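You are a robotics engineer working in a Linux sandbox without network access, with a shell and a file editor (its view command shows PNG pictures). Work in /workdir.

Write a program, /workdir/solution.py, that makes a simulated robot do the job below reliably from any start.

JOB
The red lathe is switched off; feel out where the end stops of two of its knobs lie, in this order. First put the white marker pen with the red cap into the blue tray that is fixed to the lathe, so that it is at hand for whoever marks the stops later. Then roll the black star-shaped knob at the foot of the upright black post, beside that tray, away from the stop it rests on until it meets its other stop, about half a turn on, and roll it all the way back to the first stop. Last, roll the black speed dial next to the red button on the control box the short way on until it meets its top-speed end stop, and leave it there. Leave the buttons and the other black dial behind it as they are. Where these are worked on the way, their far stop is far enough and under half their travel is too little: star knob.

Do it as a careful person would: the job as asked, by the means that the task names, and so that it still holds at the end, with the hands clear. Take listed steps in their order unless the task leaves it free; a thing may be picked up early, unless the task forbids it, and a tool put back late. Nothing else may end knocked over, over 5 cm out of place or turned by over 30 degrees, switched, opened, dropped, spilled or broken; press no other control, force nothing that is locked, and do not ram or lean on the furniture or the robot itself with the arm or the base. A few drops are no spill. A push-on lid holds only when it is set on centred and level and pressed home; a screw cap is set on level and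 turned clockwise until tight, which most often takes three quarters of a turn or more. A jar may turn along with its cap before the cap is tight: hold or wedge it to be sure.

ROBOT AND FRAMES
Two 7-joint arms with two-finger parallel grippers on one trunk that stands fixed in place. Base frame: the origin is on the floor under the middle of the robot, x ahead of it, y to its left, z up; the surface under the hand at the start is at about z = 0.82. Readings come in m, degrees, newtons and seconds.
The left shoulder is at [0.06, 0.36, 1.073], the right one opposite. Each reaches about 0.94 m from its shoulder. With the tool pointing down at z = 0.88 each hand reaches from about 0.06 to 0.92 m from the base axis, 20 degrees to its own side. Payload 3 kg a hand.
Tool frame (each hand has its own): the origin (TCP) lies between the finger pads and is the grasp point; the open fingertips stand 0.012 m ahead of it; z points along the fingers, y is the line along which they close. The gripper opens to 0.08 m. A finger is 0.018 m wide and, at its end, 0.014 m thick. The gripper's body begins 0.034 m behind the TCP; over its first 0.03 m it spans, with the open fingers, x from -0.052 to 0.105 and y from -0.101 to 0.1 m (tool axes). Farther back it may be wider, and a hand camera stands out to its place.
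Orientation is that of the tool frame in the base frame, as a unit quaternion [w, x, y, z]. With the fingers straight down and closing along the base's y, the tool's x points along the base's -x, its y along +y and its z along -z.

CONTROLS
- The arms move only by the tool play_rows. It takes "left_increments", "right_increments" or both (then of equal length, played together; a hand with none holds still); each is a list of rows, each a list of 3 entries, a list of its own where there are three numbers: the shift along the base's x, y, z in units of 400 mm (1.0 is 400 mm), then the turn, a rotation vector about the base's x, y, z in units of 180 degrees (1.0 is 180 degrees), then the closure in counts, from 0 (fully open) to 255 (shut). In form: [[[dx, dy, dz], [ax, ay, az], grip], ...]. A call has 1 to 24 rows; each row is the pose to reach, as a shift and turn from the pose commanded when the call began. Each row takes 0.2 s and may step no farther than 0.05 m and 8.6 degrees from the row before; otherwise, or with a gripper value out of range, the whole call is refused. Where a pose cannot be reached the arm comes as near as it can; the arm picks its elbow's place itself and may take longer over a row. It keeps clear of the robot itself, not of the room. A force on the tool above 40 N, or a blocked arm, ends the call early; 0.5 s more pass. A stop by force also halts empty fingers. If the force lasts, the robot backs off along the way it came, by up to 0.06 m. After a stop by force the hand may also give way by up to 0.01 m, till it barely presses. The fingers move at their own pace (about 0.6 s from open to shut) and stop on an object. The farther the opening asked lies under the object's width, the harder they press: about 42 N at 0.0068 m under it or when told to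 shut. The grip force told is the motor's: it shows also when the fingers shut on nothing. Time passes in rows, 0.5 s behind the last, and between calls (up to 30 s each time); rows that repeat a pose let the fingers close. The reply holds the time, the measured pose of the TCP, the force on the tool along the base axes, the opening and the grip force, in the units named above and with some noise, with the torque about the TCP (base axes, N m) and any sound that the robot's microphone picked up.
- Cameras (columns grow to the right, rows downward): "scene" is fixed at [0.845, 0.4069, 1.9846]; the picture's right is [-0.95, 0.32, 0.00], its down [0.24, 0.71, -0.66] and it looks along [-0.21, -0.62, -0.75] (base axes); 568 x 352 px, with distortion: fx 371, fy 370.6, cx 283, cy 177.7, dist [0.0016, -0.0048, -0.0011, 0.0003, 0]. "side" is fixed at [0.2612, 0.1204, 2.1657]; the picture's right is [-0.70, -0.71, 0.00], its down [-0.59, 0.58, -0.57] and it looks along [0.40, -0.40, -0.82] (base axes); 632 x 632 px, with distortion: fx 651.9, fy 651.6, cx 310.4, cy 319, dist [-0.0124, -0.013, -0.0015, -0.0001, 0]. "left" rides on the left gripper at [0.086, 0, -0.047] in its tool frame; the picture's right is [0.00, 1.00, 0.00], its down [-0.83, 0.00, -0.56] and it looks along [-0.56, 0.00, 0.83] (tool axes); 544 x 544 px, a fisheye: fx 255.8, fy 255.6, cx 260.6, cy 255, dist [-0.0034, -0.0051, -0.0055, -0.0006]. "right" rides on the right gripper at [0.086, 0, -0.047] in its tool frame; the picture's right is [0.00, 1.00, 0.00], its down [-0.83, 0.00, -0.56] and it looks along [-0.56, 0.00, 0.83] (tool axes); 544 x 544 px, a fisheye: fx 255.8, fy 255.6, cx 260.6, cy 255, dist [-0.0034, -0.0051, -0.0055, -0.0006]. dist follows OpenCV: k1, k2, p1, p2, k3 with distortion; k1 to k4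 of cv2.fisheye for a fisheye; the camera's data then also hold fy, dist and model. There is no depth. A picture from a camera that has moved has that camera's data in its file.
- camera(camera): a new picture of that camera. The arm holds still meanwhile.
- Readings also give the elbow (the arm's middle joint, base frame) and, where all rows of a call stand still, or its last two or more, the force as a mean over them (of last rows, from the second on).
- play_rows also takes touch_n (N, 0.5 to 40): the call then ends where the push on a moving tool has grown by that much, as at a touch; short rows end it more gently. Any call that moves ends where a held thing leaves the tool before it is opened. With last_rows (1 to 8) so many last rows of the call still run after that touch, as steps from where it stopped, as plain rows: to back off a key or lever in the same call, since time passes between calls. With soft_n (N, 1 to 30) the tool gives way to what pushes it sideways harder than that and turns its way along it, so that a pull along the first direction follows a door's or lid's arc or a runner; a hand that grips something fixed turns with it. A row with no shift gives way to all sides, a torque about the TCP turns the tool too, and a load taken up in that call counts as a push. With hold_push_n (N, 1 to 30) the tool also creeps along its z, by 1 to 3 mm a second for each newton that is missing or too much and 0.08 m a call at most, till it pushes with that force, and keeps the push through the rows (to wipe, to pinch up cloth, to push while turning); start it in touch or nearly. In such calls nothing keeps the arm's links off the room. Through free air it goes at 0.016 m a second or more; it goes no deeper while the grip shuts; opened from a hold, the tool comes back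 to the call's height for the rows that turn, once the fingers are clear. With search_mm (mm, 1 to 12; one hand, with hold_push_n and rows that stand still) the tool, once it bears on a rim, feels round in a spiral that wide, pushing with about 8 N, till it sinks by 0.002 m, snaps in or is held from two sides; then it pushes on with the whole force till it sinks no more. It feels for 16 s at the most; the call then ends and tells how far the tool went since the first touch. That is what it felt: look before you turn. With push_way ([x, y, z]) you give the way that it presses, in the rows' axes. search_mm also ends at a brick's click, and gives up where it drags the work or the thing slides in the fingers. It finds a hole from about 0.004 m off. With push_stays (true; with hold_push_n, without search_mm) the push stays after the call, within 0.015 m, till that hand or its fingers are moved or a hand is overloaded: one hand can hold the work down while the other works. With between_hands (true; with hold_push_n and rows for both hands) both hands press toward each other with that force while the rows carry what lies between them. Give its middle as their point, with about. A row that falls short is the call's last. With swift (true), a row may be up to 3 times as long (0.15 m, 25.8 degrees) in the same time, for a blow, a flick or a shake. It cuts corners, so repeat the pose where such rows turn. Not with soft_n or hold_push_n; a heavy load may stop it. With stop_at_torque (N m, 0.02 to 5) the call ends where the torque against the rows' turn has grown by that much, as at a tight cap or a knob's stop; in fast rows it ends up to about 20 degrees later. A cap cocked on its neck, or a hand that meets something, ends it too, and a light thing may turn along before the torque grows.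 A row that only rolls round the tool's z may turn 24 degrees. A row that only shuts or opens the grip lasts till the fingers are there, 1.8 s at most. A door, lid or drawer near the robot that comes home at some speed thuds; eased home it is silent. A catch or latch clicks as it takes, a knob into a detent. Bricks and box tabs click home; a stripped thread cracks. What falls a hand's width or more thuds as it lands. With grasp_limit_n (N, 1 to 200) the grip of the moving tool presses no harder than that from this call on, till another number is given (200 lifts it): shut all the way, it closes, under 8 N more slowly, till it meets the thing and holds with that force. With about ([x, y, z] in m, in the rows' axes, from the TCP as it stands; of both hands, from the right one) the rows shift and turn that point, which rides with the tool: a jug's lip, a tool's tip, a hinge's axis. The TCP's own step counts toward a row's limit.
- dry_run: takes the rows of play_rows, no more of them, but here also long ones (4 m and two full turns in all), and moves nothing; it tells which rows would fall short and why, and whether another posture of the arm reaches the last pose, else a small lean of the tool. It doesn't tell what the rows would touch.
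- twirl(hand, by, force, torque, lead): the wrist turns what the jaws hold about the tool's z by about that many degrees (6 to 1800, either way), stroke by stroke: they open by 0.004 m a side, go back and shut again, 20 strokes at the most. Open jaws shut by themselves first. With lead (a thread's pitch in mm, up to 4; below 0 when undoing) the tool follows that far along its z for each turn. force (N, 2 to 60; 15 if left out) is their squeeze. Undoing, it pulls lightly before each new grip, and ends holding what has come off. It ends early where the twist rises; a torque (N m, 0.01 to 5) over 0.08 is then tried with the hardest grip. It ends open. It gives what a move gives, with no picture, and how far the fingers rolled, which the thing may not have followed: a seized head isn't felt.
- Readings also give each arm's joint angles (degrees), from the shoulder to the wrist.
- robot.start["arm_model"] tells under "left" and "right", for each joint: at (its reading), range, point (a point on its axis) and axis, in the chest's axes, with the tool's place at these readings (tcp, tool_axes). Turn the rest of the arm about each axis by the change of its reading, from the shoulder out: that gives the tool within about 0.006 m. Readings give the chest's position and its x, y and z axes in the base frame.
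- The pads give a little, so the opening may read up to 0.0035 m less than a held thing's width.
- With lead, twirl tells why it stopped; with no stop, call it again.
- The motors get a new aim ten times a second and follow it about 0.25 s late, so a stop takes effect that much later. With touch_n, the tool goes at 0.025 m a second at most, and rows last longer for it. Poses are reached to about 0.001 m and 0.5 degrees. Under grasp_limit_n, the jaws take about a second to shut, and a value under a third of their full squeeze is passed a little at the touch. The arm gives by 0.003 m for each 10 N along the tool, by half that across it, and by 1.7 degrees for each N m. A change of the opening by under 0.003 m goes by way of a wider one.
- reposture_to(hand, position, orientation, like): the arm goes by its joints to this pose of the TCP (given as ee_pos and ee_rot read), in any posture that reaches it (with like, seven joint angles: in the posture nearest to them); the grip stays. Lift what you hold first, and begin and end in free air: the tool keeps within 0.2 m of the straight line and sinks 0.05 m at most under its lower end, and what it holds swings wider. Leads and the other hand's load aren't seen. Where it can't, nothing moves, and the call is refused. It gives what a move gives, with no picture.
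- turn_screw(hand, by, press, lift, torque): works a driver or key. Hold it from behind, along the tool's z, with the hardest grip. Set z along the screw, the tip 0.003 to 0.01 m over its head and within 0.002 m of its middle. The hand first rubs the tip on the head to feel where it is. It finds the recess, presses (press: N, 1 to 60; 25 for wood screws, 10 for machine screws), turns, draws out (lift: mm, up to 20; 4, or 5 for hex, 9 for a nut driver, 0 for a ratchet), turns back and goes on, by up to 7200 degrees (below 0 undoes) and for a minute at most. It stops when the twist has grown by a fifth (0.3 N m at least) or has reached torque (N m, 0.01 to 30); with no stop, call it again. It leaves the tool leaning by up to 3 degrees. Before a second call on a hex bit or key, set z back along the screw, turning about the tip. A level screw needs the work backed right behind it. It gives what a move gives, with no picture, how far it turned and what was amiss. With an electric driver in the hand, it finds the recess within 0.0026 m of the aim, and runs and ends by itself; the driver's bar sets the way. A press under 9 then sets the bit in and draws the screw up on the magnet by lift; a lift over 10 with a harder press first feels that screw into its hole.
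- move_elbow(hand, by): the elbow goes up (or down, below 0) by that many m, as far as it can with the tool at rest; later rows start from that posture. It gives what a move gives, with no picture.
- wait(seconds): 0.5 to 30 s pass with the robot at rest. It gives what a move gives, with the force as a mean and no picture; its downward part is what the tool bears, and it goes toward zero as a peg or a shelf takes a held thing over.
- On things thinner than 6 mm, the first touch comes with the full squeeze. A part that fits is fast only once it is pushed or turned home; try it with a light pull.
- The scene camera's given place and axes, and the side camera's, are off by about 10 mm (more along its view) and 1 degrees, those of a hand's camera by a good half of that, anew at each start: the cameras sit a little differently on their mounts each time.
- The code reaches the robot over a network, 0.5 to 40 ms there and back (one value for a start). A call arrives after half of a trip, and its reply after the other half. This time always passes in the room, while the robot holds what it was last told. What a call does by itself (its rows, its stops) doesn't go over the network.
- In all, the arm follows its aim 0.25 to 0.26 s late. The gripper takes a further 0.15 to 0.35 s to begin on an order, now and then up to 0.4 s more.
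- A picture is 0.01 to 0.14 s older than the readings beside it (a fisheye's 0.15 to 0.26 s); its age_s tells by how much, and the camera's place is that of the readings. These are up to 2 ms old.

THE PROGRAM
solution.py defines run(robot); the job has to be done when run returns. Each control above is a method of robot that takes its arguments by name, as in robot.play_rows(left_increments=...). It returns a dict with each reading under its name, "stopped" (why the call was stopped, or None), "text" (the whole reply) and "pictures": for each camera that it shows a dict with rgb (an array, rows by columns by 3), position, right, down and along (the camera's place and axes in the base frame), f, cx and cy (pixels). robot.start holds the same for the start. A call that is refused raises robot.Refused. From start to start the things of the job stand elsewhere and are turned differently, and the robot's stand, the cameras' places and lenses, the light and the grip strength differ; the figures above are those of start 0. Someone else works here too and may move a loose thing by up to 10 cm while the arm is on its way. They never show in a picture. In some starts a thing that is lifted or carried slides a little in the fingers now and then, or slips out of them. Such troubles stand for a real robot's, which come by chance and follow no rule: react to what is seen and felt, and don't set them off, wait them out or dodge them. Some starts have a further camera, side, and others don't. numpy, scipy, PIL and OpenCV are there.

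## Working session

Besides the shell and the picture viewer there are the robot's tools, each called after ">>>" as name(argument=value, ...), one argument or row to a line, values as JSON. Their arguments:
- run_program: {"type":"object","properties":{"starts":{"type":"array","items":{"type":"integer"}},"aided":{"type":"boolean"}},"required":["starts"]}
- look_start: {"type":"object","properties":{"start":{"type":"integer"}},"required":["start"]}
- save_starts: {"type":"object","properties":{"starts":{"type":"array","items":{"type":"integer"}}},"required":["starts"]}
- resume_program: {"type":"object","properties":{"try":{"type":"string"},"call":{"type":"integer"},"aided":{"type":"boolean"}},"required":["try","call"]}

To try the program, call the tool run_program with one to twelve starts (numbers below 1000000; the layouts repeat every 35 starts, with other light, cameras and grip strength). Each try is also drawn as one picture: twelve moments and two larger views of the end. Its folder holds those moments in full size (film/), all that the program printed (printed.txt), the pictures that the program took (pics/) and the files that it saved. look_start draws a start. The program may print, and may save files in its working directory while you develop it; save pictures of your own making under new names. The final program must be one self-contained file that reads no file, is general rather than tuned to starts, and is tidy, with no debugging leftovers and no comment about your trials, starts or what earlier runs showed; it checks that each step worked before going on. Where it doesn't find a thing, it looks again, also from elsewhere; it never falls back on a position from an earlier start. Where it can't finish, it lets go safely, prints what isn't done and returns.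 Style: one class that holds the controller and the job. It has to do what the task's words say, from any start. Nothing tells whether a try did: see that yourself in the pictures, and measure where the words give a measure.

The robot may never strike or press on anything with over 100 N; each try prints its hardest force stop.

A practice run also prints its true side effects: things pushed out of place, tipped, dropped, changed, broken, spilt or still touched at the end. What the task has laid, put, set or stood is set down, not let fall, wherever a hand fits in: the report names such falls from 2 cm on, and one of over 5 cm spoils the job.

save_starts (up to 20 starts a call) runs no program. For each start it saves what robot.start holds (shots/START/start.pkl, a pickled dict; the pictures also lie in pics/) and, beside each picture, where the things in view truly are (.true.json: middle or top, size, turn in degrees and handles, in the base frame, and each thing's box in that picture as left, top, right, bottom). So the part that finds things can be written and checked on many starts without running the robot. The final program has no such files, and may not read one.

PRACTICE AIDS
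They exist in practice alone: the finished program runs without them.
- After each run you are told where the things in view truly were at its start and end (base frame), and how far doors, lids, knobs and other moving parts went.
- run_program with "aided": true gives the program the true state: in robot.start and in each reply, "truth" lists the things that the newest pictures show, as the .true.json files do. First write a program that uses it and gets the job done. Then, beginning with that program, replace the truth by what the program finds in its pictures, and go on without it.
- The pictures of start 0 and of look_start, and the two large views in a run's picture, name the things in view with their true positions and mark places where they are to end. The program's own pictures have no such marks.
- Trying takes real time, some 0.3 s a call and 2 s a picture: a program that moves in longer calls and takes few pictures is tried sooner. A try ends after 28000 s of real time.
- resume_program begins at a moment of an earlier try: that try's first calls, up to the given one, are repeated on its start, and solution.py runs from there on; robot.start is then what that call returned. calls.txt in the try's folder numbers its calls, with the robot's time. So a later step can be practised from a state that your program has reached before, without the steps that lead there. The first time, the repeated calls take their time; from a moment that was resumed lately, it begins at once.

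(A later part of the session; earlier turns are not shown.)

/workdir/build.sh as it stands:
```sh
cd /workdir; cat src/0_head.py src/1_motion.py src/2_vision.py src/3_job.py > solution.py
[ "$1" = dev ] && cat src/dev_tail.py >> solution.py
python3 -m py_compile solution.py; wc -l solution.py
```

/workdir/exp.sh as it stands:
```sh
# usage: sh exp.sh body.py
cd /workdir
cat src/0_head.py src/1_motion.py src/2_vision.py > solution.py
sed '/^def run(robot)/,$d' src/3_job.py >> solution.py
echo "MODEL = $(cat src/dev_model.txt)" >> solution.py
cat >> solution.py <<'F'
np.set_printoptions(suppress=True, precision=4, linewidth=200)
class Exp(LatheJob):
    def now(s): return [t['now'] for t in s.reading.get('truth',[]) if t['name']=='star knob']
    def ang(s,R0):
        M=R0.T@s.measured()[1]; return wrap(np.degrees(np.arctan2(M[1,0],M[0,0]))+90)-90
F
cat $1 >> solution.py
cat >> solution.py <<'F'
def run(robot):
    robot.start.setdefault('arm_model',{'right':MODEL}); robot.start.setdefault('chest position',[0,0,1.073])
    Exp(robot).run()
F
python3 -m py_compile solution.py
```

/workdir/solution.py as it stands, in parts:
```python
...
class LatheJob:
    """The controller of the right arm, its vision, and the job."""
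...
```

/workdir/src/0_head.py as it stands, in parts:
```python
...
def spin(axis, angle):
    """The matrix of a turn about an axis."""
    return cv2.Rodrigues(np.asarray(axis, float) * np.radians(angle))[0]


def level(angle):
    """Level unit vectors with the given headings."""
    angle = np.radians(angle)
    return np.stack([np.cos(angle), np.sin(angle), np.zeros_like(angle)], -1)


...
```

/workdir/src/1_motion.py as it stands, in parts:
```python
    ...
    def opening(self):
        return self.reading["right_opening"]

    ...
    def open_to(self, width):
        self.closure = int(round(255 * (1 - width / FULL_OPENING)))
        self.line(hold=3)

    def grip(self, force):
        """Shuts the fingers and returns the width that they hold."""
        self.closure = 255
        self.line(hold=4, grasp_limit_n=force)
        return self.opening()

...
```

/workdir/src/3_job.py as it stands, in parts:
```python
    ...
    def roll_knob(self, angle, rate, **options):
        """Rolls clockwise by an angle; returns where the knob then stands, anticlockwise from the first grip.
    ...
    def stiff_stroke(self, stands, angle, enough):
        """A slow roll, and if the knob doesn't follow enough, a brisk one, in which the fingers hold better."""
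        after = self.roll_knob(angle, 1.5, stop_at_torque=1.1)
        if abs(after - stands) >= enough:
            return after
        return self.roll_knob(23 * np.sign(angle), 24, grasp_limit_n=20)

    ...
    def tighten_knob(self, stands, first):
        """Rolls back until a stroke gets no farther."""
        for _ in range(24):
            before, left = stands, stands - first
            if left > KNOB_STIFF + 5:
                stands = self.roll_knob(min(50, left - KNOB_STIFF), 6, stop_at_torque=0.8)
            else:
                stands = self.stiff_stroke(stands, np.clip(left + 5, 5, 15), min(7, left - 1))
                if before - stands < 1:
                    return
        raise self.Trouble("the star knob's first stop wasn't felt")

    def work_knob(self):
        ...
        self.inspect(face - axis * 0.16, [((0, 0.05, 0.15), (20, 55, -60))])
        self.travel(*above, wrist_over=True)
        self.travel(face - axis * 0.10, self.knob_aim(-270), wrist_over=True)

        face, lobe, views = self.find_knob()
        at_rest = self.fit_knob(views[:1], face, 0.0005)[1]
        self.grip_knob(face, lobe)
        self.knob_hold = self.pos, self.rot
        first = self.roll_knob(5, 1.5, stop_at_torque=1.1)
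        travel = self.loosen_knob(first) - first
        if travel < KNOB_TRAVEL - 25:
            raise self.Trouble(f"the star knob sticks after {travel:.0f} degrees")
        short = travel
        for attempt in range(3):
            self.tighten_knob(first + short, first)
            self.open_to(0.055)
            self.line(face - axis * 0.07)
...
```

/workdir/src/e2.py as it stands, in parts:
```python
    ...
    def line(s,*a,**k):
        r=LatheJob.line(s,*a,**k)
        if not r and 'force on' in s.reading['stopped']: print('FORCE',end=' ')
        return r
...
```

>>> run_program(
  starts=[2,4,6,7,8,10,11,14],
  aided=true,
)

```text
start 2: the program ran to its end; ended at 307 s after 197 calls; force stops 1, the hardest at 40 N; side effects: none; picture: runs/021_start2/film.png
truly, at the start (base frame, m): marker pen middle [0.323, 0.032, 0.829], turned 70.0 degrees; blue dust tray top [0.798, -0.05, 0.968], turned -90.0 degrees; star knob middle [0.846, -0.222, 0.998], turned to 180.0 degrees (shut 0.0, open 180.0); speed dial middle [0.923, -0.397, 1.216], turned to 235.0 degrees (shut 0.0, open 270.0)
truly, at the end (base frame, m): marker pen middle [0.789, -0.055, 0.977], turned -61.0 degrees; blue dust tray top [0.798, -0.05, 0.968], turned -90.0 degrees; star knob middle [0.846, -0.222, 0.998], turned to 180.0 degrees (shut 0.0, open 180.0); speed dial middle [0.923, -0.397, 1.216], turned to 269.9 degrees (shut 0.0, open 270.0); green start button middle [0.919, -0.316, 1.213], slid to -0.0 (shut 0.0, open 0.004); red stop button middle [0.919, -0.352, 1.213], slid to -0.0 (shut 0.0, open 0.004); chuck screw middle [0.916, -0.187, 1.132], turned to 853.3 degrees (shut 0.0, open 1440.0); accessory post middle [0.884, -0.2, 1.047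], slid to -0.0 (shut 0.0, open 0.035); first chuck jaw middle [0.914, -0.154, 1.101], slid to 0.008 (shut 0.0, open 0.014); fourth chuck jaw middle [0.946, -0.154, 1.141], slid to 0.008 (shut 0.0, open 0.014); four-jaw chuck middle [0.95, -0.235, 1.105], turned to -0.0 degrees (shut 0.0, open 360.0); direction switch middle [0.976, -0.401, 1.215], turned to 0.0 degrees (shut 0.0, open 60.0); second chuck jaw middle [0.954, -0.154, 1.069], slid to 0.008 (shut 0.0, open 0.014); blue resin handle middle [0.95, -0.067, 1.105], turned 90.0 degrees; third chuck jaw middle [0.986, -0.154, 1.109], slid to 0.008 (shut 0.0, open 0.014)
truly, parts that move: star knob turns from 0 (shut) to 180 (open) degrees: 180 at the start, 0 to 180 on the way, 180 at the end; speed dial turns from 0 (shut) to 270 (open) degrees: 235 at the start, 235 to 270 on the way, 269.9 at the end; chuck screw turns from 0 (shut) to 1440 (open) degrees: 853.3 at the start, 853.3 to 853.3 on the way, 853.3 at the end; green start button slides from 0 (shut) to 4 (open) mm: -0 at the start, -0 to -0 on the way, -0 at the end; first chuck jaw slides from 0 (shut) to 14 (open) mm: 8 at the start, 8 to 8 on the way, 8 at the end; fourth chuck jaw slides from 0 (shut) to 14 (open) mm: 8 at the start, 8 to 8 on the way, 8 at the end; red stop button slides from 0 (shut) to 4 (open) mm: -0 at the start, -0 to -0 on the way, -0 at the end; accessory post slides from 0 (shut) to 35 (open) mm: -0 at the start, -0 to -0 on the way, -0 at the end
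The star knob's stops lie 180 degrees apart; it is back on the first.
The speed dial met its top-speed stop after 38 degrees.
The job is done.

start 4: the program ran to its end; ended at 271 s after 164 calls; force stops 0; side effects: none; picture: runs/021_start4/film.png
truly, at the start (base frame, m): marker pen middle [0.47, -0.246, 0.829], turned 96.0 degrees; blue dust tray top [0.798, -0.05, 0.968], turned -90.0 degrees; star knob middle [0.846, -0.222, 0.998], turned to 180.0 degrees (shut 0.0, open 180.0); speed dial middle [0.923, -0.397, 1.216], turned to 235.0 degrees (shut 0.0, open 270.0)
truly, at the end (base frame, m): marker pen middle [0.798, -0.05, 0.98], turned 122.0 degrees; blue dust tray top [0.798, -0.05, 0.968], turned -90.0 degrees; star knob middle [0.846, -0.222, 0.998], turned to 180.0 degrees (shut 0.0, open 180.0); speed dial middle [0.923, -0.397, 1.216], turned to 270.0 degrees (shut 0.0, open 270.0); green start button middle [0.919, -0.316, 1.213], slid to -0.0 (shut 0.0, open 0.004); red stop button middle [0.919, -0.352, 1.213], slid to -0.0 (shut 0.0, open 0.004); chuck screw middle [0.916, -0.187, 1.132], turned to 853.3 degrees (shut 0.0, open 1440.0); accessory post middle [0.884, -0.2, 1.047], slid to -0.0 (shut 0.0, open 0.035); first chuck jaw middle [0.914, -0.153, 1.101], slid to 0.008 (shut 0.0, open 0.014); fourth chuck jaw middle [0.946, -0.153, 1.141], slid to 0.008 (shut 0.0, open 0.014); four-jaw chuck middle [0.95, -0.235, 1.105], turned to -0.0 degrees (shut 0.0, open 360.0); direction switch middle [0.976, -0.401, 1.215], turned to 0.0 degrees (shut 0.0, open 60.0); second chuck jaw middle [0.954, -0.153, 1.069], slid to 0.008 (shut 0.0, open 0.014); blue resin handle middle [0.95, -0.067, 1.105], turned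 90.0 degrees; third chuck jaw middle [0.986, -0.153, 1.109], slid to 0.008 (shut 0.0, open 0.014)
truly, parts that move: star knob turns from 0 (shut) to 180 (open) degrees: 180 at the start, -0 to 180 on the way, 180 at the end; speed dial turns from 0 (shut) to 270 (open) degrees: 235 at the start, 235 to 270 on the way, 270 at the end; chuck screw turns from 0 (shut) to 1440 (open) degrees: 853.3 at the start, 853.3 to 853.3 on the way, 853.3 at the end; green start button slides from 0 (shut) to 4 (open) mm: -0 at the start, -0 to -0 on the way, -0 at the end; first chuck jaw slides from 0 (shut) to 14 (open) mm: 8 at the start, 8 to 8 on the way, 8 at the end; fourth chuck jaw slides from 0 (shut) to 14 (open) mm: 8 at the start, 8 to 8 on the way, 8 at the end; red stop button slides from 0 (shut) to 4 (open) mm: -0 at the start, -0 to -0 on the way, -0 at the end; accessory post slides from 0 (shut) to 35 (open) mm: -0 at the start, -0 to -0 on the way, -0 at the end
The star knob's stops lie 180 degrees apart; it is back on the first.
The speed dial met its top-speed stop after 36 degrees.
The job is done.

start 6: the program ran to its end; ended at 257 s after 160 calls; force stops 1, the hardest at 40 N; side effects: none; picture: runs/021_start6/film.png
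truly, at the start (base frame, m): marker pen middle [0.411, -0.268, 0.829], turned -29.0 degrees; blue dust tray top [0.798, -0.05, 0.968], turned -90.0 degrees; star knob middle [0.846, -0.222, 0.998], turned to 180.0 degrees (shut 0.0, open 180.0); speed dial middle [0.923, -0.397, 1.216], turned to 235.0 degrees (shut 0.0, open 270.0)
truly, at the end (base frame, m): marker pen middle [0.79, -0.055, 0.977], turned -58.0 degrees; blue dust tray top [0.798, -0.05, 0.968], turned -90.0 degrees; star knob middle [0.846, -0.222, 0.998], turned to 180.0 degrees (shut 0.0, open 180.0); speed dial middle [0.923, -0.397, 1.216], turned to 270.0 degrees (shut 0.0, open 270.0); green start button middle [0.919, -0.316, 1.213], slid to -0.0 (shut 0.0, open 0.004); red stop button middle [0.919, -0.352, 1.213], slid to -0.0 (shut 0.0, open 0.004); chuck screw middle [0.916, -0.187, 1.132], turned to 853.3 degrees (shut 0.0, open 1440.0); accessory post middle [0.884, -0.2, 1.047], slid to -0.0 (shut 0.0, open 0.035); first chuck jaw middle [0.914, -0.154, 1.101], slid to 0.008 (shut 0.0, open 0.014); fourth chuck jaw middle [0.946, -0.154, 1.141], slid to 0.008 (shut 0.0, open 0.014); four-jaw chuck middle [0.95, -0.235, 1.105], turned to -0.0 degrees (shut 0.0, open 360.0); direction switch middle [0.976, -0.401, 1.215], turned to 0.0 degrees (shut 0.0, open 60.0); second chuck jaw middle [0.954, -0.154, 1.069], slid to 0.008 (shut 0.0, open 0.014); blue resin handle middle [0.95, -0.067, 1.105], turned 90.0 degrees; third chuck jaw middle [0.986, -0.154, 1.109], slid to 0.008 (shut 0.0, open 0.014)
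truly, parts that move: star knob turns from 0 (shut) to 180 (open) degrees: 180 at the start, 0 to 180 on the way, 180 at the end; speed dial turns from 0 (shut) to 270 (open) degrees: 235 at the start, 235 to 270 on the way, 270 at the end; chuck screw turns from 0 (shut) to 1440 (open) degrees: 853.3 at the start, 853.3 to 853.3 on the way, 853.3 at the end; green start button slides from 0 (shut) to 4 (open) mm: -0 at the start, -0 to -0 on the way, -0 at the end; first chuck jaw slides from 0 (shut) to 14 (open) mm: 8 at the start, 8 to 8 on the way, 8 at the end; fourth chuck jaw slides from 0 (shut) to 14 (open) mm: 8 at the start, 8 to 8 on the way, 8 at the end; accessory post slides from 0 (shut) to 35 (open) mm: -0 at the start, -0 to -0 on the way, -0 at the end; red stop button slides from 0 (shut) to 4 (open) mm: -0 at the start, -0 to -0 on the way, -0 at the end
The star knob's stops lie 180 degrees apart; it is back on the first.
The speed dial met its top-speed stop after 38 degrees.
The job is done.

start 7: the program ran to its end; ended at 272 s after 164 calls; force stops 0; side effects: none; picture: runs/021_start7/film.png
truly, at the start (base frame, m): marker pen middle [0.377, 0.009, 0.829], turned -87.0 degrees; blue dust tray top [0.798, -0.05, 0.968], turned -90.0 degrees; star knob middle [0.846, -0.222, 0.998], turned to 180.0 degrees (shut 0.0, open 180.0); speed dial middle [0.923, -0.397, 1.216], turned to 235.0 degrees (shut 0.0, open 270.0)
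truly, at the end (base frame, m): marker pen middle [0.787, -0.057, 0.979], turned 120.0 degrees; blue dust tray top [0.798, -0.05, 0.968], turned -90.0 degrees; star knob middle [0.846, -0.222, 0.998], turned to 180.0 degrees (shut 0.0, open 180.0); speed dial middle [0.923, -0.397, 1.216], turned to 269.9 degrees (shut 0.0, open 270.0); green start button middle [0.919, -0.316, 1.213], slid to -0.0 (shut 0.0, open 0.004); red stop button middle [0.919, -0.352, 1.213], slid to -0.0 (shut 0.0, open 0.004); chuck screw middle [0.916, -0.187, 1.132], turned to 853.3 degrees (shut 0.0, open 1440.0); accessory post middle [0.884, -0.2, 1.047], slid to -0.0 (shut 0.0, open 0.035); first chuck jaw middle [0.914, -0.153, 1.101], slid to 0.008 (shut 0.0, open 0.014); fourth chuck jaw middle [0.946, -0.153, 1.141], slid to 0.008 (shut 0.0, open 0.014); four-jaw chuck middle [0.95, -0.235, 1.105], turned to -0.0 degrees (shut 0.0, open 360.0); direction switch middle [0.976, -0.401, 1.215], turned to 0.0 degrees (shut 0.0, open 60.0); second chuck jaw middle [0.954, -0.153, 1.069], slid to 0.008 (shut 0.0, open 0.014); blue resin handle middle [0.95, -0.067, 1.105], turned 90.0 degrees; third chuck jaw middle [0.986, -0.153, 1.109], slid to 0.008 (shut 0.0, open 0.014)
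truly, parts that move: star knob turns from 0 (shut) to 180 (open) degrees: 180 at the start, 0 to 180 on the way, 180 at the end; speed dial turns from 0 (shut) to 270 (open) degrees: 235 at the start, 235 to 270 on the way, 269.9 at the end; chuck screw turns from 0 (shut) to 1440 (open) degrees: 853.3 at the start, 853.3 to 853.3 on the way, 853.3 at the end; green start button slides from 0 (shut) to 4 (open) mm: -0 at the start, -0 to -0 on the way, -0 at the end; first chuck jaw slides from 0 (shut) to 14 (open) mm: 8 at the start, 8 to 8 on the way, 8 at the end; fourth chuck jaw slides from 0 (shut) to 14 (open) mm: 8 at the start, 8 to 8 on the way, 8 at the end; red stop button slides from 0 (shut) to 4 (open) mm: -0 at the start, -0 to -0 on the way, -0 at the end; accessory post slides from 0 (shut) to 35 (open) mm: -0 at the start, -0 to -0 on the way, -0 at the end
The star knob's stops lie 180 degrees apart; it is back on the first.
The speed dial met its top-speed stop after 37 degrees.
The job is done.

start 8: the program ran to its end; ended at 259 s after 156 calls; force stops 1, the hardest at 40 N; side effects: none; picture: runs/021_start8/film.png
truly, at the start (base frame, m): marker pen middle [0.372, -0.154, 0.829], turned -65.0 degrees; blue dust tray top [0.798, -0.05, 0.968], turned -90.0 degrees; star knob middle [0.846, -0.222, 0.998], turned to 180.0 degrees (shut 0.0, open 180.0); speed dial middle [0.923, -0.397, 1.216], turned to 235.0 degrees (shut 0.0, open 270.0)
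truly, at the end (base frame, m): marker pen middle [0.789, -0.055, 0.977], turned -59.0 degrees; blue dust tray top [0.798, -0.05, 0.968], turned -90.0 degrees; star knob middle [0.846, -0.222, 0.998], turned to 180.0 degrees (shut 0.0, open 180.0); speed dial middle [0.923, -0.397, 1.216], turned to 269.9 degrees (shut 0.0, open 270.0); green start button middle [0.919, -0.316, 1.213], slid to -0.0 (shut 0.0, open 0.004); red stop button middle [0.919, -0.352, 1.213], slid to -0.0 (shut 0.0, open 0.004); chuck screw middle [0.916, -0.187, 1.132], turned to 853.3 degrees (shut 0.0, open 1440.0); accessory post middle [0.884, -0.2, 1.047], slid to -0.0 (shut 0.0, open 0.035); first chuck jaw middle [0.914, -0.153, 1.101], slid to 0.008 (shut 0.0, open 0.014); fourth chuck jaw middle [0.946, -0.153, 1.141], slid to 0.008 (shut 0.0, open 0.014); four-jaw chuck middle [0.95, -0.235, 1.105], turned to -0.0 degrees (shut 0.0, open 360.0); direction switch middle [0.976, -0.401, 1.215], turned to 0.0 degrees (shut 0.0, open 60.0); second chuck jaw middle [0.954, -0.153, 1.069], slid to 0.008 (shut 0.0, open 0.014); blue resin handle middle [0.95, -0.067, 1.105], turned 90.0 degrees; third chuck jaw middle [0.986, -0.153, 1.109], slid to 0.008 (shut 0.0, open 0.014)
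truly, parts that move: star knob turns from 0 (shut) to 180 (open) degrees: 180 at the start, 0 to 180 on the way, 180 at the end; speed dial turns from 0 (shut) to 270 (open) degrees: 235 at the start, 235 to 270 on the way, 269.9 at the end; green start button slides from 0 (shut) to 4 (open) mm: -0 at the start, -0 to -0 on the way, -0 at the end; first chuck jaw slides from 0 (shut) to 14 (open) mm: 8 at the start, 8 to 8 on the way, 8 at the end; fourth chuck jaw slides from 0 (shut) to 14 (open) mm: 8 at the start, 8 to 8 on the way, 8 at the end; red stop button slides from 0 (shut) to 4 (open) mm: -0 at the start, -0 to -0 on the way, -0 at the end; accessory post slides from 0 (shut) to 35 (open) mm: -0 at the start, -0 to -0 on the way, -0 at the end; four-jaw chuck turns from 0 (shut) to 360 (open) degrees: -0 at the start, -0 to -0 on the way, -0 at the end
The star knob's stops lie 180 degrees apart; it is back on the first.
The speed dial met its top-speed stop after 39 degrees.
The job is done.

start 10: the program ran to its end; ended at 259 s after 161 calls; force stops 1, the hardest at 40 N; side effects: none; picture: runs/021_start10/film.png
truly, at the start (base frame, m): marker pen middle [0.323, -0.301, 0.829], turned -49.0 degrees; blue dust tray top [0.798, -0.05, 0.968], turned -90.0 degrees; star knob middle [0.846, -0.222, 0.998], turned to 180.0 degrees (shut 0.0, open 180.0); speed dial middle [0.923, -0.397, 1.216], turned to 235.0 degrees (shut 0.0, open 270.0)
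truly, at the end (base frame, m): marker pen middle [0.792, -0.054, 0.977], turned -62.0 degrees; blue dust tray top [0.798, -0.05, 0.968], turned -90.0 degrees; star knob middle [0.846, -0.222, 0.998], turned to 180.0 degrees (shut 0.0, open 180.0); speed dial middle [0.923, -0.397, 1.216], turned to 269.9 degrees (shut 0.0, open 270.0); green start button middle [0.919, -0.316, 1.213], slid to -0.0 (shut 0.0, open 0.004); red stop button middle [0.919, -0.352, 1.213], slid to -0.0 (shut 0.0, open 0.004); chuck screw middle [0.916, -0.187, 1.132], turned to 853.3 degrees (shut 0.0, open 1440.0); accessory post middle [0.884, -0.2, 1.047], slid to -0.0 (shut 0.0, open 0.035); first chuck jaw middle [0.914, -0.153, 1.101], slid to 0.008 (shut 0.0, open 0.014); fourth chuck jaw middle [0.946, -0.153, 1.141], slid to 0.008 (shut 0.0, open 0.014); four-jaw chuck middle [0.95, -0.235, 1.105], turned to -0.0 degrees (shut 0.0, open 360.0); direction switch middle [0.976, -0.401, 1.215], turned to 0.0 degrees (shut 0.0, open 60.0); second chuck jaw middle [0.954, -0.153, 1.069], slid to 0.008 (shut 0.0, open 0.014); blue resin handle middle [0.95, -0.067, 1.105], turned 90.0 degrees; third chuck jaw middle [0.986, -0.153, 1.109], slid to 0.008 (shut 0.0, open 0.014)
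truly, parts that move: star knob turns from 0 (shut) to 180 (open) degrees: 180 at the start, 0 to 180 on the way, 180 at the end; speed dial turns from 0 (shut) to 270 (open) degrees: 235 at the start, 235 to 270 on the way, 269.9 at the end; green start button slides from 0 (shut) to 4 (open) mm: -0 at the start, -0 to -0 on the way, -0 at the end; first chuck jaw slides from 0 (shut) to 14 (open) mm: 8 at the start, 8 to 8 on the way, 8 at the end; fourth chuck jaw slides from 0 (shut) to 14 (open) mm: 8 at the start, 8 to 8 on the way, 8 at the end; accessory post slides from 0 (shut) to 35 (open) mm: -0 at the start, -0 to -0 on the way, -0 at the end; red stop button slides from 0 (shut) to 4 (open) mm: -0 at the start, -0 to -0 on the way, -0 at the end; four-jaw chuck turns from 0 (shut) to 360 (open) degrees: -0 at the start, -0 to -0 on the way, -0 at the end
The star knob's stops lie 180 degrees apart; it is back on the first.
The speed dial met its top-speed stop after 37 degrees.
The job is done.

start 11: the program ran to its end; ended at 270 s after 166 calls; force stops 0; side effects: none; picture: runs/021_start11/film.png
truly, at the start (base frame, m): marker pen middle [0.429, -0.102, 0.829], turned -55.0 degrees; blue dust tray top [0.798, -0.05, 0.968], turned -90.0 degrees; star knob middle [0.846, -0.222, 0.998], turned to 180.0 degrees (shut 0.0, open 180.0); speed dial middle [0.923, -0.397, 1.216], turned to 235.0 degrees (shut 0.0, open 270.0)
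truly, at the end (base frame, m): marker pen middle [0.789, -0.055, 0.977], turned -58.0 degrees; blue dust tray top [0.798, -0.05, 0.968], turned -90.0 degrees; star knob middle [0.846, -0.222, 0.998], turned to 180.0 degrees (shut 0.0, open 180.0); speed dial middle [0.923, -0.397, 1.216], turned to 269.9 degrees (shut 0.0, open 270.0); green start button middle [0.919, -0.316, 1.213], slid to -0.0 (shut 0.0, open 0.004); red stop button middle [0.919, -0.352, 1.213], slid to -0.0 (shut 0.0, open 0.004); chuck screw middle [0.916, -0.187, 1.132], turned to 853.3 degrees (shut 0.0, open 1440.0); accessory post middle [0.884, -0.2, 1.047], slid to -0.0 (shut 0.0, open 0.035); first chuck jaw middle [0.914, -0.154, 1.101], slid to 0.008 (shut 0.0, open 0.014); fourth chuck jaw middle [0.946, -0.154, 1.141], slid to 0.008 (shut 0.0, open 0.014); four-jaw chuck middle [0.95, -0.235, 1.105], turned to -0.0 degrees (shut 0.0, open 360.0); direction switch middle [0.976, -0.401, 1.215], turned to 0.0 degrees (shut 0.0, open 60.0); second chuck jaw middle [0.954, -0.154, 1.069], slid to 0.008 (shut 0.0, open 0.014); blue resin handle middle [0.95, -0.067, 1.105], turned 90.0 degrees; third chuck jaw middle [0.986, -0.154, 1.109], slid to 0.008 (shut 0.0, open 0.014)
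truly, parts that move: star knob turns from 0 (shut) to 180 (open) degrees: 180 at the start, 0 to 180 on the way, 180 at the end; speed dial turns from 0 (shut) to 270 (open) degrees: 235 at the start, 235 to 270 on the way, 269.9 at the end; chuck screw turns from 0 (shut) to 1440 (open) degrees: 853.3 at the start, 853.3 to 853.3 on the way, 853.3 at the end; green start button slides from 0 (shut) to 4 (open) mm: -0 at the start, -0 to -0 on the way, -0 at the end; first chuck jaw slides from 0 (shut) to 14 (open) mm: 8 at the start, 8 to 8 on the way, 8 at the end; fourth chuck jaw slides from 0 (shut) to 14 (open) mm: 8 at the start, 8 to 8 on the way, 8 at the end; accessory post slides from 0 (shut) to 35 (open) mm: -0 at the start, -0 to -0 on the way, -0 at the end; red stop button slides from 0 (shut) to 4 (open) mm: -0 at the start, -0 to -0 on the way, -0 at the end
The star knob's stops lie 181 degrees apart; it is back on the first.
The speed dial met its top-speed stop after 37 degrees.
The job is done.

start 14: the program ran to its end; ended at 274 s after 170 calls; force stops 0; side effects: none; picture: runs/021_start14/film.png
truly, at the start (base frame, m): marker pen middle [0.471, -0.322, 0.829], turned -93.0 degrees; blue dust tray top [0.798, -0.1, 0.968], turned -90.0 degrees; star knob middle [0.846, -0.272, 0.998], turned to 180.0 degrees (shut 0.0, open 180.0); speed dial middle [0.923, -0.447, 1.216], turned to 235.0 degrees (shut 0.0, open 270.0)
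truly, at the end (base frame, m): marker pen middle [0.796, -0.103, 0.979], turned -58.0 degrees; blue dust tray top [0.798, -0.1, 0.968], turned -90.0 degrees; star knob middle [0.846, -0.272, 0.998], turned to 180.0 degrees (shut 0.0, open 180.0); speed dial middle [0.923, -0.447, 1.216], turned to 270.0 degrees (shut 0.0, open 270.0); green start button middle [0.919, -0.366, 1.213], slid to -0.0 (shut 0.0, open 0.004); red stop button middle [0.919, -0.402, 1.213], slid to -0.0 (shut 0.0, open 0.004); chuck screw middle [0.916, -0.237, 1.132], turned to 853.3 degrees (shut 0.0, open 1440.0); accessory post middle [0.884, -0.25, 1.047], slid to -0.0 (shut 0.0, open 0.035); first chuck jaw middle [0.914, -0.204, 1.101], slid to 0.008 (shut 0.0, open 0.014); fourth chuck jaw middle [0.946, -0.204, 1.141], slid to 0.008 (shut 0.0, open 0.014); four-jaw chuck middle [0.95, -0.285, 1.105], turned to -0.0 degrees (shut 0.0, open 360.0); direction switch middle [0.976, -0.451, 1.215], turned to 0.0 degrees (shut 0.0, open 60.0); second chuck jaw middle [0.954, -0.204, 1.069], slid to 0.008 (shut 0.0, open 0.014); blue resin handle middle [0.95, -0.117, 1.105], turned 90.0 degrees; third chuck jaw middle [0.986, -0.204, 1.109], slid to 0.008 (shut 0.0, open 0.014)
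truly, parts that move: star knob turns from 0 (shut) to 180 (open) degrees: 180 at the start, 0 to 180 on the way, 180 at the end; speed dial turns from 0 (shut) to 270 (open) degrees: 235 at the start, 235 to 270 on the way, 270 at the end; chuck screw turns from 0 (shut) to 1440 (open) degrees: 853.3 at the start, 853.3 to 853.3 on the way, 853.3 at the end; green start button slides from 0 (shut) to 4 (open) mm: -0 at the start, -0 to -0 on the way, -0 at the end; first chuck jaw slides from 0 (shut) to 14 (open) mm: 8 at the start, 8 to 8 on the way, 8 at the end; fourth chuck jaw slides from 0 (shut) to 14 (open) mm: 8 at the start, 8 to 8 on the way, 8 at the end; red stop button slides from 0 (shut) to 4 (open) mm: -0 at the start, -0 to -0 on the way, -0 at the end; accessory post slides from 0 (shut) to 35 (open) mm: -0 at the start, -0 to -0 on the way, -0 at the end
The star knob's stops lie 181 degrees apart; it is back on the first.
The speed dial met its top-speed stop after 37 degrees.
The job is done.
```

```bash
cd /workdir; for s in 2 6 8 10; do echo == $s; grep -B5 -A4 "force on the tool passed" runs/021_start$s/log.txt | cut -c1-420; done
```

```text
== 2
70 play ['line', 'ease'] 114.6 [0.8399, -0.2249, 0.9957] F [-2.5, 0.5, -0.4] M [0.45, 0.25, 0.55] 0.0337 20.8 ey -0.3108 [179.3, 235.0]  
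71 play ['line', 'open_to'] 116.1 [0.8401, -0.2259, 0.996] F [-0.7, 0.3, 0.8] M [0.0, -0.02, 0.01] 0.0452 0.1 ey -0.3108 [179.2, 235.0]  
72 play ['line', 'roll_knob'] 117.0 [0.8405, -0.2245, 0.9971] F [-0.8, -0.2, -0.1] M [-0.02, -0.01, 0.01] 0.0452 0.1 ey -0.3134 [179.2, 235.0]  
73 play ['line', 'grip'] 118.9 [0.8406, -0.2247, 0.9971] F [1.0, -0.1, -0.1] M [0.09, 0.03, 0.0] 0.0319 19.9 ey -0.3134 [179.2, 235.0]  
  # roll_knob 2.956038673504093
74 play ['line', 'roll_knob'] 119.8 [0.8406, -0.2248, 0.9969] F [0.6, 0.2, 0.3] M [0.22, 0.07, -0.13] 0.0334 21.7 ey -0.3132 [178.2, 235.0] STOP stopped in row 1 (right hand): the force on the tool passed its limit at 40 N (the readings are from after the stop); the commanded pose is now the measured one 
75 wait ['rest', 'ease'] 120.8 [0.8406, -0.2248, 0.9969] F [-0.1, 0.4, -0.3] M [0.12, 0.0, -0.24] 0.0334 20.6 ey -0.3132 [178.1, 235.0]  
76 play ['line', 'open_to'] 122.5 [0.8406, -0.2248, 0.9967] F [-0.6, -0.4, 0.4] M [0.0, -0.01, -0.01] 0.0455 0.0 ey -0.3132 [178.1, 235.0]  
77 play ['line', 'roll_knob'] 123.5 [0.8407, -0.2253, 0.9966] F [0.2, 0.0, -0.4] M [0.01, -0.02, -0.03] 0.0455 0.1 ey -0.3155 [178.1, 235.0]  
78 play ['line', 'grip'] 125.4 [0.8404, -0.2248, 0.9966] F [0.0, 1.7, 0.4] M [0.13, 0.03, -0.08] 0.0317 21.2 ey -0.3155 [178.0, 235.0]  
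== 6
98 play ['line', 'ease'] 154.3 [0.8417, -0.2247, 0.9983] F [-0.9, 0.8, 1.5] M [-0.26, -0.44, -0.17] 0.0315 32.3 ey -0.3091 [164.5, 235.0]  
  # roll_knob 15.078812110396683
99 play ['line', 'roll_knob'] 158.4 [0.8417, -0.2248, 0.9983] F [-0.8, 0.0, -0.8] M [-0.54, -0.2, 0.06] 0.0315 32.5 ey -0.3156 [178.6, 235.0]  
100 wait ['rest', 'ease'] 159.4 [0.8417, -0.2248, 0.9982] F [-1.3, 0.2, -2.0] M [-0.47, -0.22, 0.12] 0.0315 31.9 ey -0.3156 [178.8, 235.0]  
  # roll_knob 0.6204638976279
101 play ['line', 'roll_knob'] 160.6 [0.8417, -0.2248, 0.9983] F [-1.1, -0.4, -0.1] M [-0.05, -0.13, -0.05] 0.0315 31.8 ey -0.3175 [180.0, 235.0] STOP stopped in row 4 (right hand): the force on the tool passed its limit at 40 N (the readings are from after the stop); the commanded pose is now the measured one 
102 wait ['rest', 'ease'] 161.6 [0.8417, -0.2248, 0.9983] F [-0.4, 0.5, -0.3] M [-0.11, -0.01, -0.06] 0.0315 32.1 ey -0.3175 [180.0, 235.0]  
  # roll_knob -0.6504943087290087
103 play ['line', 'roll_knob'] 162.7 [0.8417, -0.2248, 0.9984] F [-0.1, 1.0, 0.4] M [-0.11, 0.05, 0.01] 0.0315 32.1 ey -0.3175 [180.0, 235.0] STOP stopped in row 3 (right hand): the torque grew by the amount asked; the commanded pose is now the measured one 
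104 wait ['rest', 'ease'] 163.7 [0.8417, -0.2248, 0.9984] F [-0.2, 0.4, 0.0] M [-0.08, -0.06, -0.08] 0.0315 32.7 ey -0.3175 [180.0, 235.0]  
== 8
96 wait ['rest', 'ease'] 157.0 [0.8407, -0.2248, 0.9975] F [-0.1, 0.4, 0.6] M [-0.67, -0.05, -0.09] 0.0316 30.9 ey -0.3142 [178.6, 235.0]  
  # roll_knob 0.9491381782489583
97 play ['line', 'roll_knob'] 158.6 [0.8407, -0.2249, 0.9978] F [0.3, 0.6, -1.0] M [-1.15, -0.73, 0.03] 0.0325 35.8 ey -0.3184 [180.0, 235.0]  
98 wait ['rest', 'ease'] 159.6 [0.8407, -0.2249, 0.9978] F [-0.3, 0.7, -0.5] M [-1.16, -0.72, -0.02] 0.0325 35.6 ey -0.3184 [180.0, 235.0]  
  # roll_knob -1.2531189698005178
99 play ['line', 'roll_knob'] 160.4 [0.8407, -0.2249, 0.9978] F [-0.3, -0.3, 0.1] M [-0.07, -0.1, 0.05] 0.0326 36.7 ey -0.3184 [180.0, 235.0] STOP stopped in row 2 (right hand): the force on the tool passed its limit at 40 N (the readings are from after the stop); the commanded pose is now the measured one 
100 wait ['rest', 'ease'] 161.4 [0.8407, -0.225, 0.9978] F [0.6, 0.7, 0.4] M [-0.11, -0.03, 0.02] 0.0326 35.9 ey -0.3184 [180.0, 235.0]  
  # roll_knob -1.2143818140055451
  # tighten_knob None
101 play ['line', 'open_to'] 163.1 [0.8407, -0.2249, 0.9978] F [0.4, -0.4, 0.5] M [0.0, 0.02, 0.01] 0.0545 0.1 ey -0.3184 [180.0, 235.0]  
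== 10
  # roll_knob 0.34216867659772277
101 play ['line', 'roll_knob'] 161.4 [0.8404, -0.2252, 0.9984] F [-4.2, 0.1, 1.8] M [-1.23, -0.81, -0.01] 0.0325 36.4 ey -0.3203 [180.0, 235.0]  
102 wait ['rest', 'ease'] 162.4 [0.8404, -0.2252, 0.9984] F [-3.4, -0.1, 1.4] M [-1.27, -0.72, -0.04] 0.0325 36.6 ey -0.3203 [180.0, 235.0]  
103 play ['line', 'ease'] 163.2 [0.8404, -0.2252, 0.9984] F [-0.4, -0.2, 0.2] M [-1.29, -0.77, 0.01] 0.0325 36.2 ey -0.3203 [180.0, 235.0]  
  # roll_knob -1.1755398172807432
104 play ['line', 'roll_knob'] 164.2 [0.8405, -0.2253, 0.9986] F [0.2, -0.8, 0.0] M [-0.21, -0.18, -0.12] 0.033 38.6 ey -0.3203 [180.0, 235.0] STOP stopped in row 3 (right hand): the force on the tool passed its limit at 40 N (the readings are from after the stop); the commanded pose is now the measured one 
105 wait ['rest', 'ease'] 165.2 [0.8405, -0.2253, 0.9986] F [0.6, 0.7, -0.8] M [-0.06, -0.22, 0.05] 0.0328 38.1 ey -0.3203 [180.0, 235.0]  
  # roll_knob -1.395438594214312
  # tighten_knob None
106 play ['line', 'open_to'] 166.9 [0.8405, -0.2253, 0.9986] F [0.0, 0.4, -0.2] M [0.0, -0.01, -0.03] 0.0549 0.1 ey -0.3203 [180.0, 235.0]  
```

```bash
cd /workdir; cat > src/e3.py <<'E'
    def run(s):
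        A=level(30.); R0=s.rot; P=s.pos.copy(); s.closure=80
        for tx,ty,depth,g in ((0,0,0,36),(0,0,-6,36),(0,0,-9,36),(0,0,6,36),(0,0,11,36),(0,10,0,36),(3,0,0,36),(0,0,0,24)):
            n=0; out=[]
            for k in range(12):
                s.open_to(0.046)
                if not s.line(P+A*depth/1000+s.rng.normal(0,0.0005,3),R0@spin(Z,s.rng.normal(0,1))@spin(X,tx)@spin(Y,ty),touch_n=5): out.append('touch'); break
                s.grip(g)
                if not s.line(rot=spin(A,12)@s.rot,turn=1.5): n+=1; out.append((s.reading['stopped'][15:17],round(s.opening()*1000,1),s.reading['stopped'][68:90][-8:]))
            print(tx,ty,depth,g,'stops',n,out)
        s.open_to(0.055); s.line(P-0.03*A,R0)
E
sh exp.sh src/e3.py
```

```text
(no output)
```

>>> resume_program(
  try="011_start26",
  call=66,
  aided=true,
)

```text
start 26: the program ran to its end; ended at 768 s after 386 calls; force stops 59, the hardest at 40 N; side effects: none; picture: runs/022_start26/film.png
truly, at the start (base frame, m): marker pen middle [0.353, -0.323, 0.829], turned -40.0 degrees; blue dust tray top [0.798, -0.1, 0.968], turned -90.0 degrees; star knob middle [0.846, -0.272, 0.998], turned to 180.0 degrees (shut 0.0, open 180.0); speed dial middle [0.923, -0.447, 1.216], turned to 235.0 degrees (shut 0.0, open 270.0)
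truly, at the end (base frame, m): marker pen middle [0.792, -0.107, 0.977], turned -60.0 degrees; blue dust tray top [0.798, -0.1, 0.968], turned -90.0 degrees; star knob middle [0.846, -0.272, 0.998], turned to 180.0 degrees (shut 0.0, open 180.0); speed dial middle [0.923, -0.447, 1.216], turned to 235.0 degrees (shut 0.0, open 270.0); accessory post middle [0.884, -0.25, 1.047], slid to -0.0 (shut 0.0, open 0.035); tool rest banjo middle [0.943, -0.217, 0.973], slid to 0.0001 (shut -0.05, open 0.012); banjo clamp plate middle [0.95, -0.248, 0.931], slid to -0.0001 (shut -0.004, open 0.26); first chuck jaw middle [0.914, -0.203, 1.101], slid to 0.008 (shut 0.0, open 0.014); four-jaw chuck middle [0.95, -0.285, 1.105], turned to -0.0 degrees (shut 0.0, open 360.0); chuck screw middle [0.916, -0.237, 1.132], turned to 853.3 degrees (shut 0.0, open 1440.0); second chuck jaw middle [0.954, -0.203, 1.069], slid to 0.008 (shut 0.0, open 0.014); thin drill bit middle [0.943, -0.132, 0.948], turned -97.0 degrees; fourth chuck jaw middle [0.946, -0.203, 1.141], slid to 0.008 (shut 0.0, open 0.014); corkscrew blue shaving middle [0.975, -0.153, 0.949], turned -90.0 degrees; third chuck jaw middle [0.986, -0.203, 1.109], slid to 0.008 (shut 0.0, open 0.014); taped drill bit middle [0.956, -0.123, 0.95], turned -96.0 degrees
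truly, parts that move: star knob turns from 0 (shut) to 180 (open) degrees: 180 at the start, 179.9 to 180 on the way, 180 at the end; speed dial turns from 0 (shut) to 270 (open) degrees: 235 at the start, 235 to 235 on the way, 235 at the end; accessory post slides from 0 (shut) to 35 (open) mm: -0 at the start, -0 to -0 on the way, -0 at the end; tool rest banjo slides from -50 (shut) to 12 (open) mm: -0 at the start, -0 to 0.1 on the way, 0.1 at the end; banjo clamp plate slides from -4 (shut) to 260 (open) mm: -0 at the start, -0.1 to -0 on the way, -0.1 at the end; first chuck jaw slides from 0 (shut) to 14 (open) mm: 8 at the start, 8 to 8 on the way, 8 at the end; second chuck jaw slides from 0 (shut) to 14 (open) mm: 8 at the start, 8 to 8 on the way, 8 at the end; four-jaw chuck turns from 0 (shut) to 360 (open) degrees: -0 at the start, -0 to -0 on the way, -0 at the end
0 0 0 36 stops 12 [('8 ', 34.6, ' reading'), ('8 ', 33.9, ' reading'), ('6 ', 33.3, ' reading'), ('9 ', 34.1, ' reading'), ('6 ', 33.6, ' reading'), ('6 ', 33.1, ' reading'), ('7 ', 33.0, ' reading'), ('5 ', 32.8, ' reading'), ('6 ', 33.3, ' reading'), ('8 ', 34.8, ' reading'), ('6 ', 33.7, ' reading'), ('8 ', 34.3, ' reading')]
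0 0 -6 36 stops 9 [('7 ', 33.0, ' reading'), ('4 ', 32.0, ' reading'), ('6 ', 32.7, ' reading'), ('5 ', 33.5, ' reading'), ('9 ', 34.0, ' reading'), ('6 ', 33.3, ' reading'), ('7 ', 33.2, ' reading'), ('5 ', 33.1, ' reading'), ('6 ', 33.9, ' reading')]
0 0 -9 36 stops 6 [('8 ', 33.6, ' reading'), ('8 ', 33.8, ' reading'), ('8 ', 34.0, ' reading'), ('8 ', 34.1, ' reading'), ('8 ', 34.2, ' reading'), ('6 ', 33.1, ' reading')]
0 0 6 36 stops 11 [('6 ', 33.1, ' reading'), ('9 ', 34.7, ' reading'), ('5 ', 32.1, ' reading'), ('9 ', 33.3, ' reading'), ('5 ', 32.4, ' reading'), ('7 ', 32.8, ' reading'), ('9 ', 34.2, ' reading'), ('9 ', 34.0, ' reading'), ('7 ', 33.3, ' reading'), ('8 ', 34.0, ' reading'), ('5 ', 33.2, ' reading')]
0 0 11 36 stops 7 [('6 ', 32.9, ' reading'), ('5 ', 33.4, ' reading'), ('9 ', 34.2, ' reading'), ('6 ', 34.1, ' reading'), ('6 ', 32.9, ' reading'), ('7 ', 32.7, ' reading'), ('6 ', 32.6, ' reading')]
0 10 0 36 stops 6 [('7 ', 33.9, ' reading'), ('9 ', 34.5, ' reading'), ('7 ', 33.3, ' reading'), ('8 ', 34.9, ' reading'), ('7 ', 33.3, ' reading'), ('6 ', 33.1, ' reading')]
3 0 0 36 stops 5 [('6 ', 33.3, ' reading'), ('6 ', 33.9, ' reading'), ('9 ', 34.8, ' reading'), ('7 ', 34.1, ' reading'), ('8 ', 33.9, ' reading')]
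0 0 0 24 stops 2 [('8 ', 34.4, ' reading'), ('6 ', 33.3, ' reading')]
```

```bash
cd /workdir; python3 - <<'E'
s=open('src/3_job.py').read()
s=s.replace('''        """Rolls back until a stroke gets no farther."""''','''        """Rolls back until the knob is on its first stop or a stroke gets no farther."""''')
s=s.replace('''                stands = self.stiff_stroke(stands, np.clip(left + 5, 5, 15), min(7, left - 1))
                if before - stands < 1:
''','''                stands = self.stiff_stroke(stands, np.clip(left + 2.5, 2.5, 15), min(7, left - 1))
                if stands - first < 0.6 or before - stands < 1:
''')
s=s.replace("24, grasp_limit_n=20)","24, grasp_limit_n=17)").replace("first = self.roll_knob(5, 1.5, stop_at_torque=1.1)","first = self.roll_knob(4, 1.5, stop_at_torque=1.1)")
open('src/3_job.py','w').write(s)
E
for s in 2 4 6 7 8 10 11 14; do echo == $s; grep -E "pen_in_hand|see_pen" runs/021_start$s/log.txt | sed 's/array//g; s/np.float..//g' | cut -c1-120; done
```

```text
== 2
  # see_pen (([0.3212, 0.0318, 0.8298]), ([0.3458, 0.9383, 0.    ]))
  # see_pen (([0.3218, 0.0328, 0.8298]), ([0.3449, 0.9387, 0.    ]))
  # see_pen (([0.3218, 0.0329, 0.8298]), ([0.3523, 0.9359, 0.    ]))
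  # pen_in_hand (([-0.0012,  0.    ,  0.0046]), ([-1.    ,  0.    ,  0.0044]), (0.7065301))
  # pen_in_hand (([-0.0016, -0.    ,  0.0052]), ([-0.9997, -0.    , -0.0239]), (0.74335486))
  # see_pen (([ 0.7903, -0.0551,  0.9778]), ([ 0.4742, -0.8804,  0.    ]))
== 4
  # see_pen (([ 0.4693, -0.2462,  0.8291]), ([-0.1017,  0.9948,  0.    ]))
  # see_pen (([ 0.4687, -0.2464,  0.8291]), ([-0.0961,  0.9954,  0.    ]))
  # see_pen (([ 0.4688, -0.2477,  0.8291]), ([-0.1037,  0.9946,  0.    ]))
  # pen_in_hand (([0.0013, 0.    , 0.0042]), ([0.9989, 0.    , 0.046 ]), (0.5396263))
  # pen_in_hand (([0.0015, 0.    , 0.0054]), ([1.   , 0.   , 0.002]), (0.5988857))
  # see_pen (([ 0.797 , -0.0503,  0.9819]), ([-0.523 ,  0.8523, -0.0062]))
== 6
  # see_pen (([ 0.4127, -0.2676,  0.8284]), ([ 0.8694, -0.4941,  0.    ]))
  # see_pen (([ 0.412 , -0.2672,  0.8284]), ([ 0.8742, -0.4856,  0.    ]))
  # see_pen (([ 0.4127, -0.2675,  0.8284]), ([ 0.8748, -0.4845,  0.    ]))
  # pen_in_hand (([0.0012, 0.    , 0.006 ]), ([-0.9997, -0.    , -0.0231]), (0.66506636))
  # pen_in_hand (([0.001 , 0.    , 0.0068]), ([-0.9996, -0.    , -0.029 ]), (0.7265709))
  # see_pen (([ 0.7923, -0.0557,  0.9764]), ([ 0.5324, -0.8465,  0.    ]))
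== 7
  # see_pen (([0.3785, 0.0087, 0.8297]), ([ 0.0502, -0.9987,  0.    ]))
  # see_pen (([0.3782, 0.0091, 0.8297]), ([ 0.0544, -0.9985,  0.    ]))
  # see_pen (([0.3783, 0.0102, 0.8297]), ([ 0.0554, -0.9985,  0.    ]))
  # pen_in_hand (([-0.0007,  0.    ,  0.0053]), ([1.    , 0.    , 0.0008]), (0.6406974))
  # pen_in_hand (([-0.001 ,  0.    ,  0.0048]), ([0.9999, 0.    , 0.0121]), (0.61846644))
  # see_pen (([ 0.7881, -0.058 ,  0.9777]), ([-0.5136,  0.858 ,  0.    ]))
== 8
  # see_pen (([ 0.374 , -0.1537,  0.8299]), ([ 0.4153, -0.9097,  0.    ]))
  # see_pen (([ 0.3737, -0.1539,  0.8299]), ([ 0.4153, -0.9097,  0.    ]))
  # see_pen (([ 0.3739, -0.1543,  0.8299]), ([ 0.4045, -0.9145,  0.    ]))
  # pen_in_hand (([ 0.0008, -0.    ,  0.0046]), ([-1.    ,  0.    ,  0.0055]), (0.84063286))
  # pen_in_hand (([0.0002, 0.    , 0.0053]), ([-0.9998, -0.    , -0.0181]), (0.84439325))
  # see_pen (([ 0.7906, -0.0555,  0.9779]), ([ 0.5181, -0.8553,  0.    ]))
== 10
  # see_pen (([ 0.3237, -0.2992,  0.8295]), ([ 0.6588, -0.7523,  0.    ]))
  # see_pen (([ 0.3244, -0.3002,  0.8295]), ([ 0.6666, -0.7454,  0.    ]))
  # see_pen (([ 0.3242, -0.3002,  0.8295]), ([ 0.6592, -0.7519,  0.    ]))
  # pen_in_hand (([-0.0018, -0.    ,  0.0073]), ([-0.9801, -0.    , -0.1987]), (0.7363348))
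  # pen_in_hand (([-0.002, -0.   ,  0.008]), ([-0.9897, -0.    , -0.1432]), (0.73108584))
  # see_pen (([ 0.7936, -0.054 ,  0.9775]), ([ 0.4545, -0.8907,  0.    ]))
== 11
  # see_pen (([ 0.4298, -0.1003,  0.8289]), ([ 0.5623, -0.827 ,  0.    ]))
  # see_pen (([ 0.4301, -0.1014,  0.8289]), ([ 0.5703, -0.8214,  0.    ]))
  # see_pen (([ 0.4304, -0.1015,  0.8289]), ([ 0.5692, -0.8222,  0.    ]))
  # pen_in_hand (([-0.0007, -0.    ,  0.0061]), ([-0.9996, -0.    , -0.0283]), (0.70097375))
  # pen_in_hand (([-0.0006, -0.    ,  0.0062]), ([-0.9997, -0.    , -0.0233]), (0.73498803))
  # see_pen (([ 0.7906, -0.0556,  0.9769]), ([ 0.5192, -0.8546,  0.    ]))
== 14
  # see_pen (([ 0.4732, -0.3224,  0.8294]), ([-0.0679, -0.9977,  0.    ]))
  # see_pen (([ 0.4725, -0.3225,  0.8294]), ([-0.0529, -0.9986,  0.    ]))
  # see_pen (([ 0.4721, -0.3226,  0.8294]), ([-0.0789, -0.9969,  0.    ]))
  # pen_in_hand (([0.0003, 0.    , 0.0055]), ([-0.9998, -0.    , -0.0207]), (0.6996388))
  # pen_in_hand (([-0.0001,  0.    ,  0.0062]), ([-0.9996, -0.    , -0.0288]), (0.7382538))
  # see_pen (([ 0.7979, -0.1027,  0.9774]), ([ 0.5343, -0.8453,  0.    ]))
```

```bash
cd /workdir; sh build.sh dev; cat >> solution.py <<'E'
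LatheJob.work_knob = lambda s: None
LatheJob.work_dial = lambda s: None
E
```

```text
933 solution.py
```

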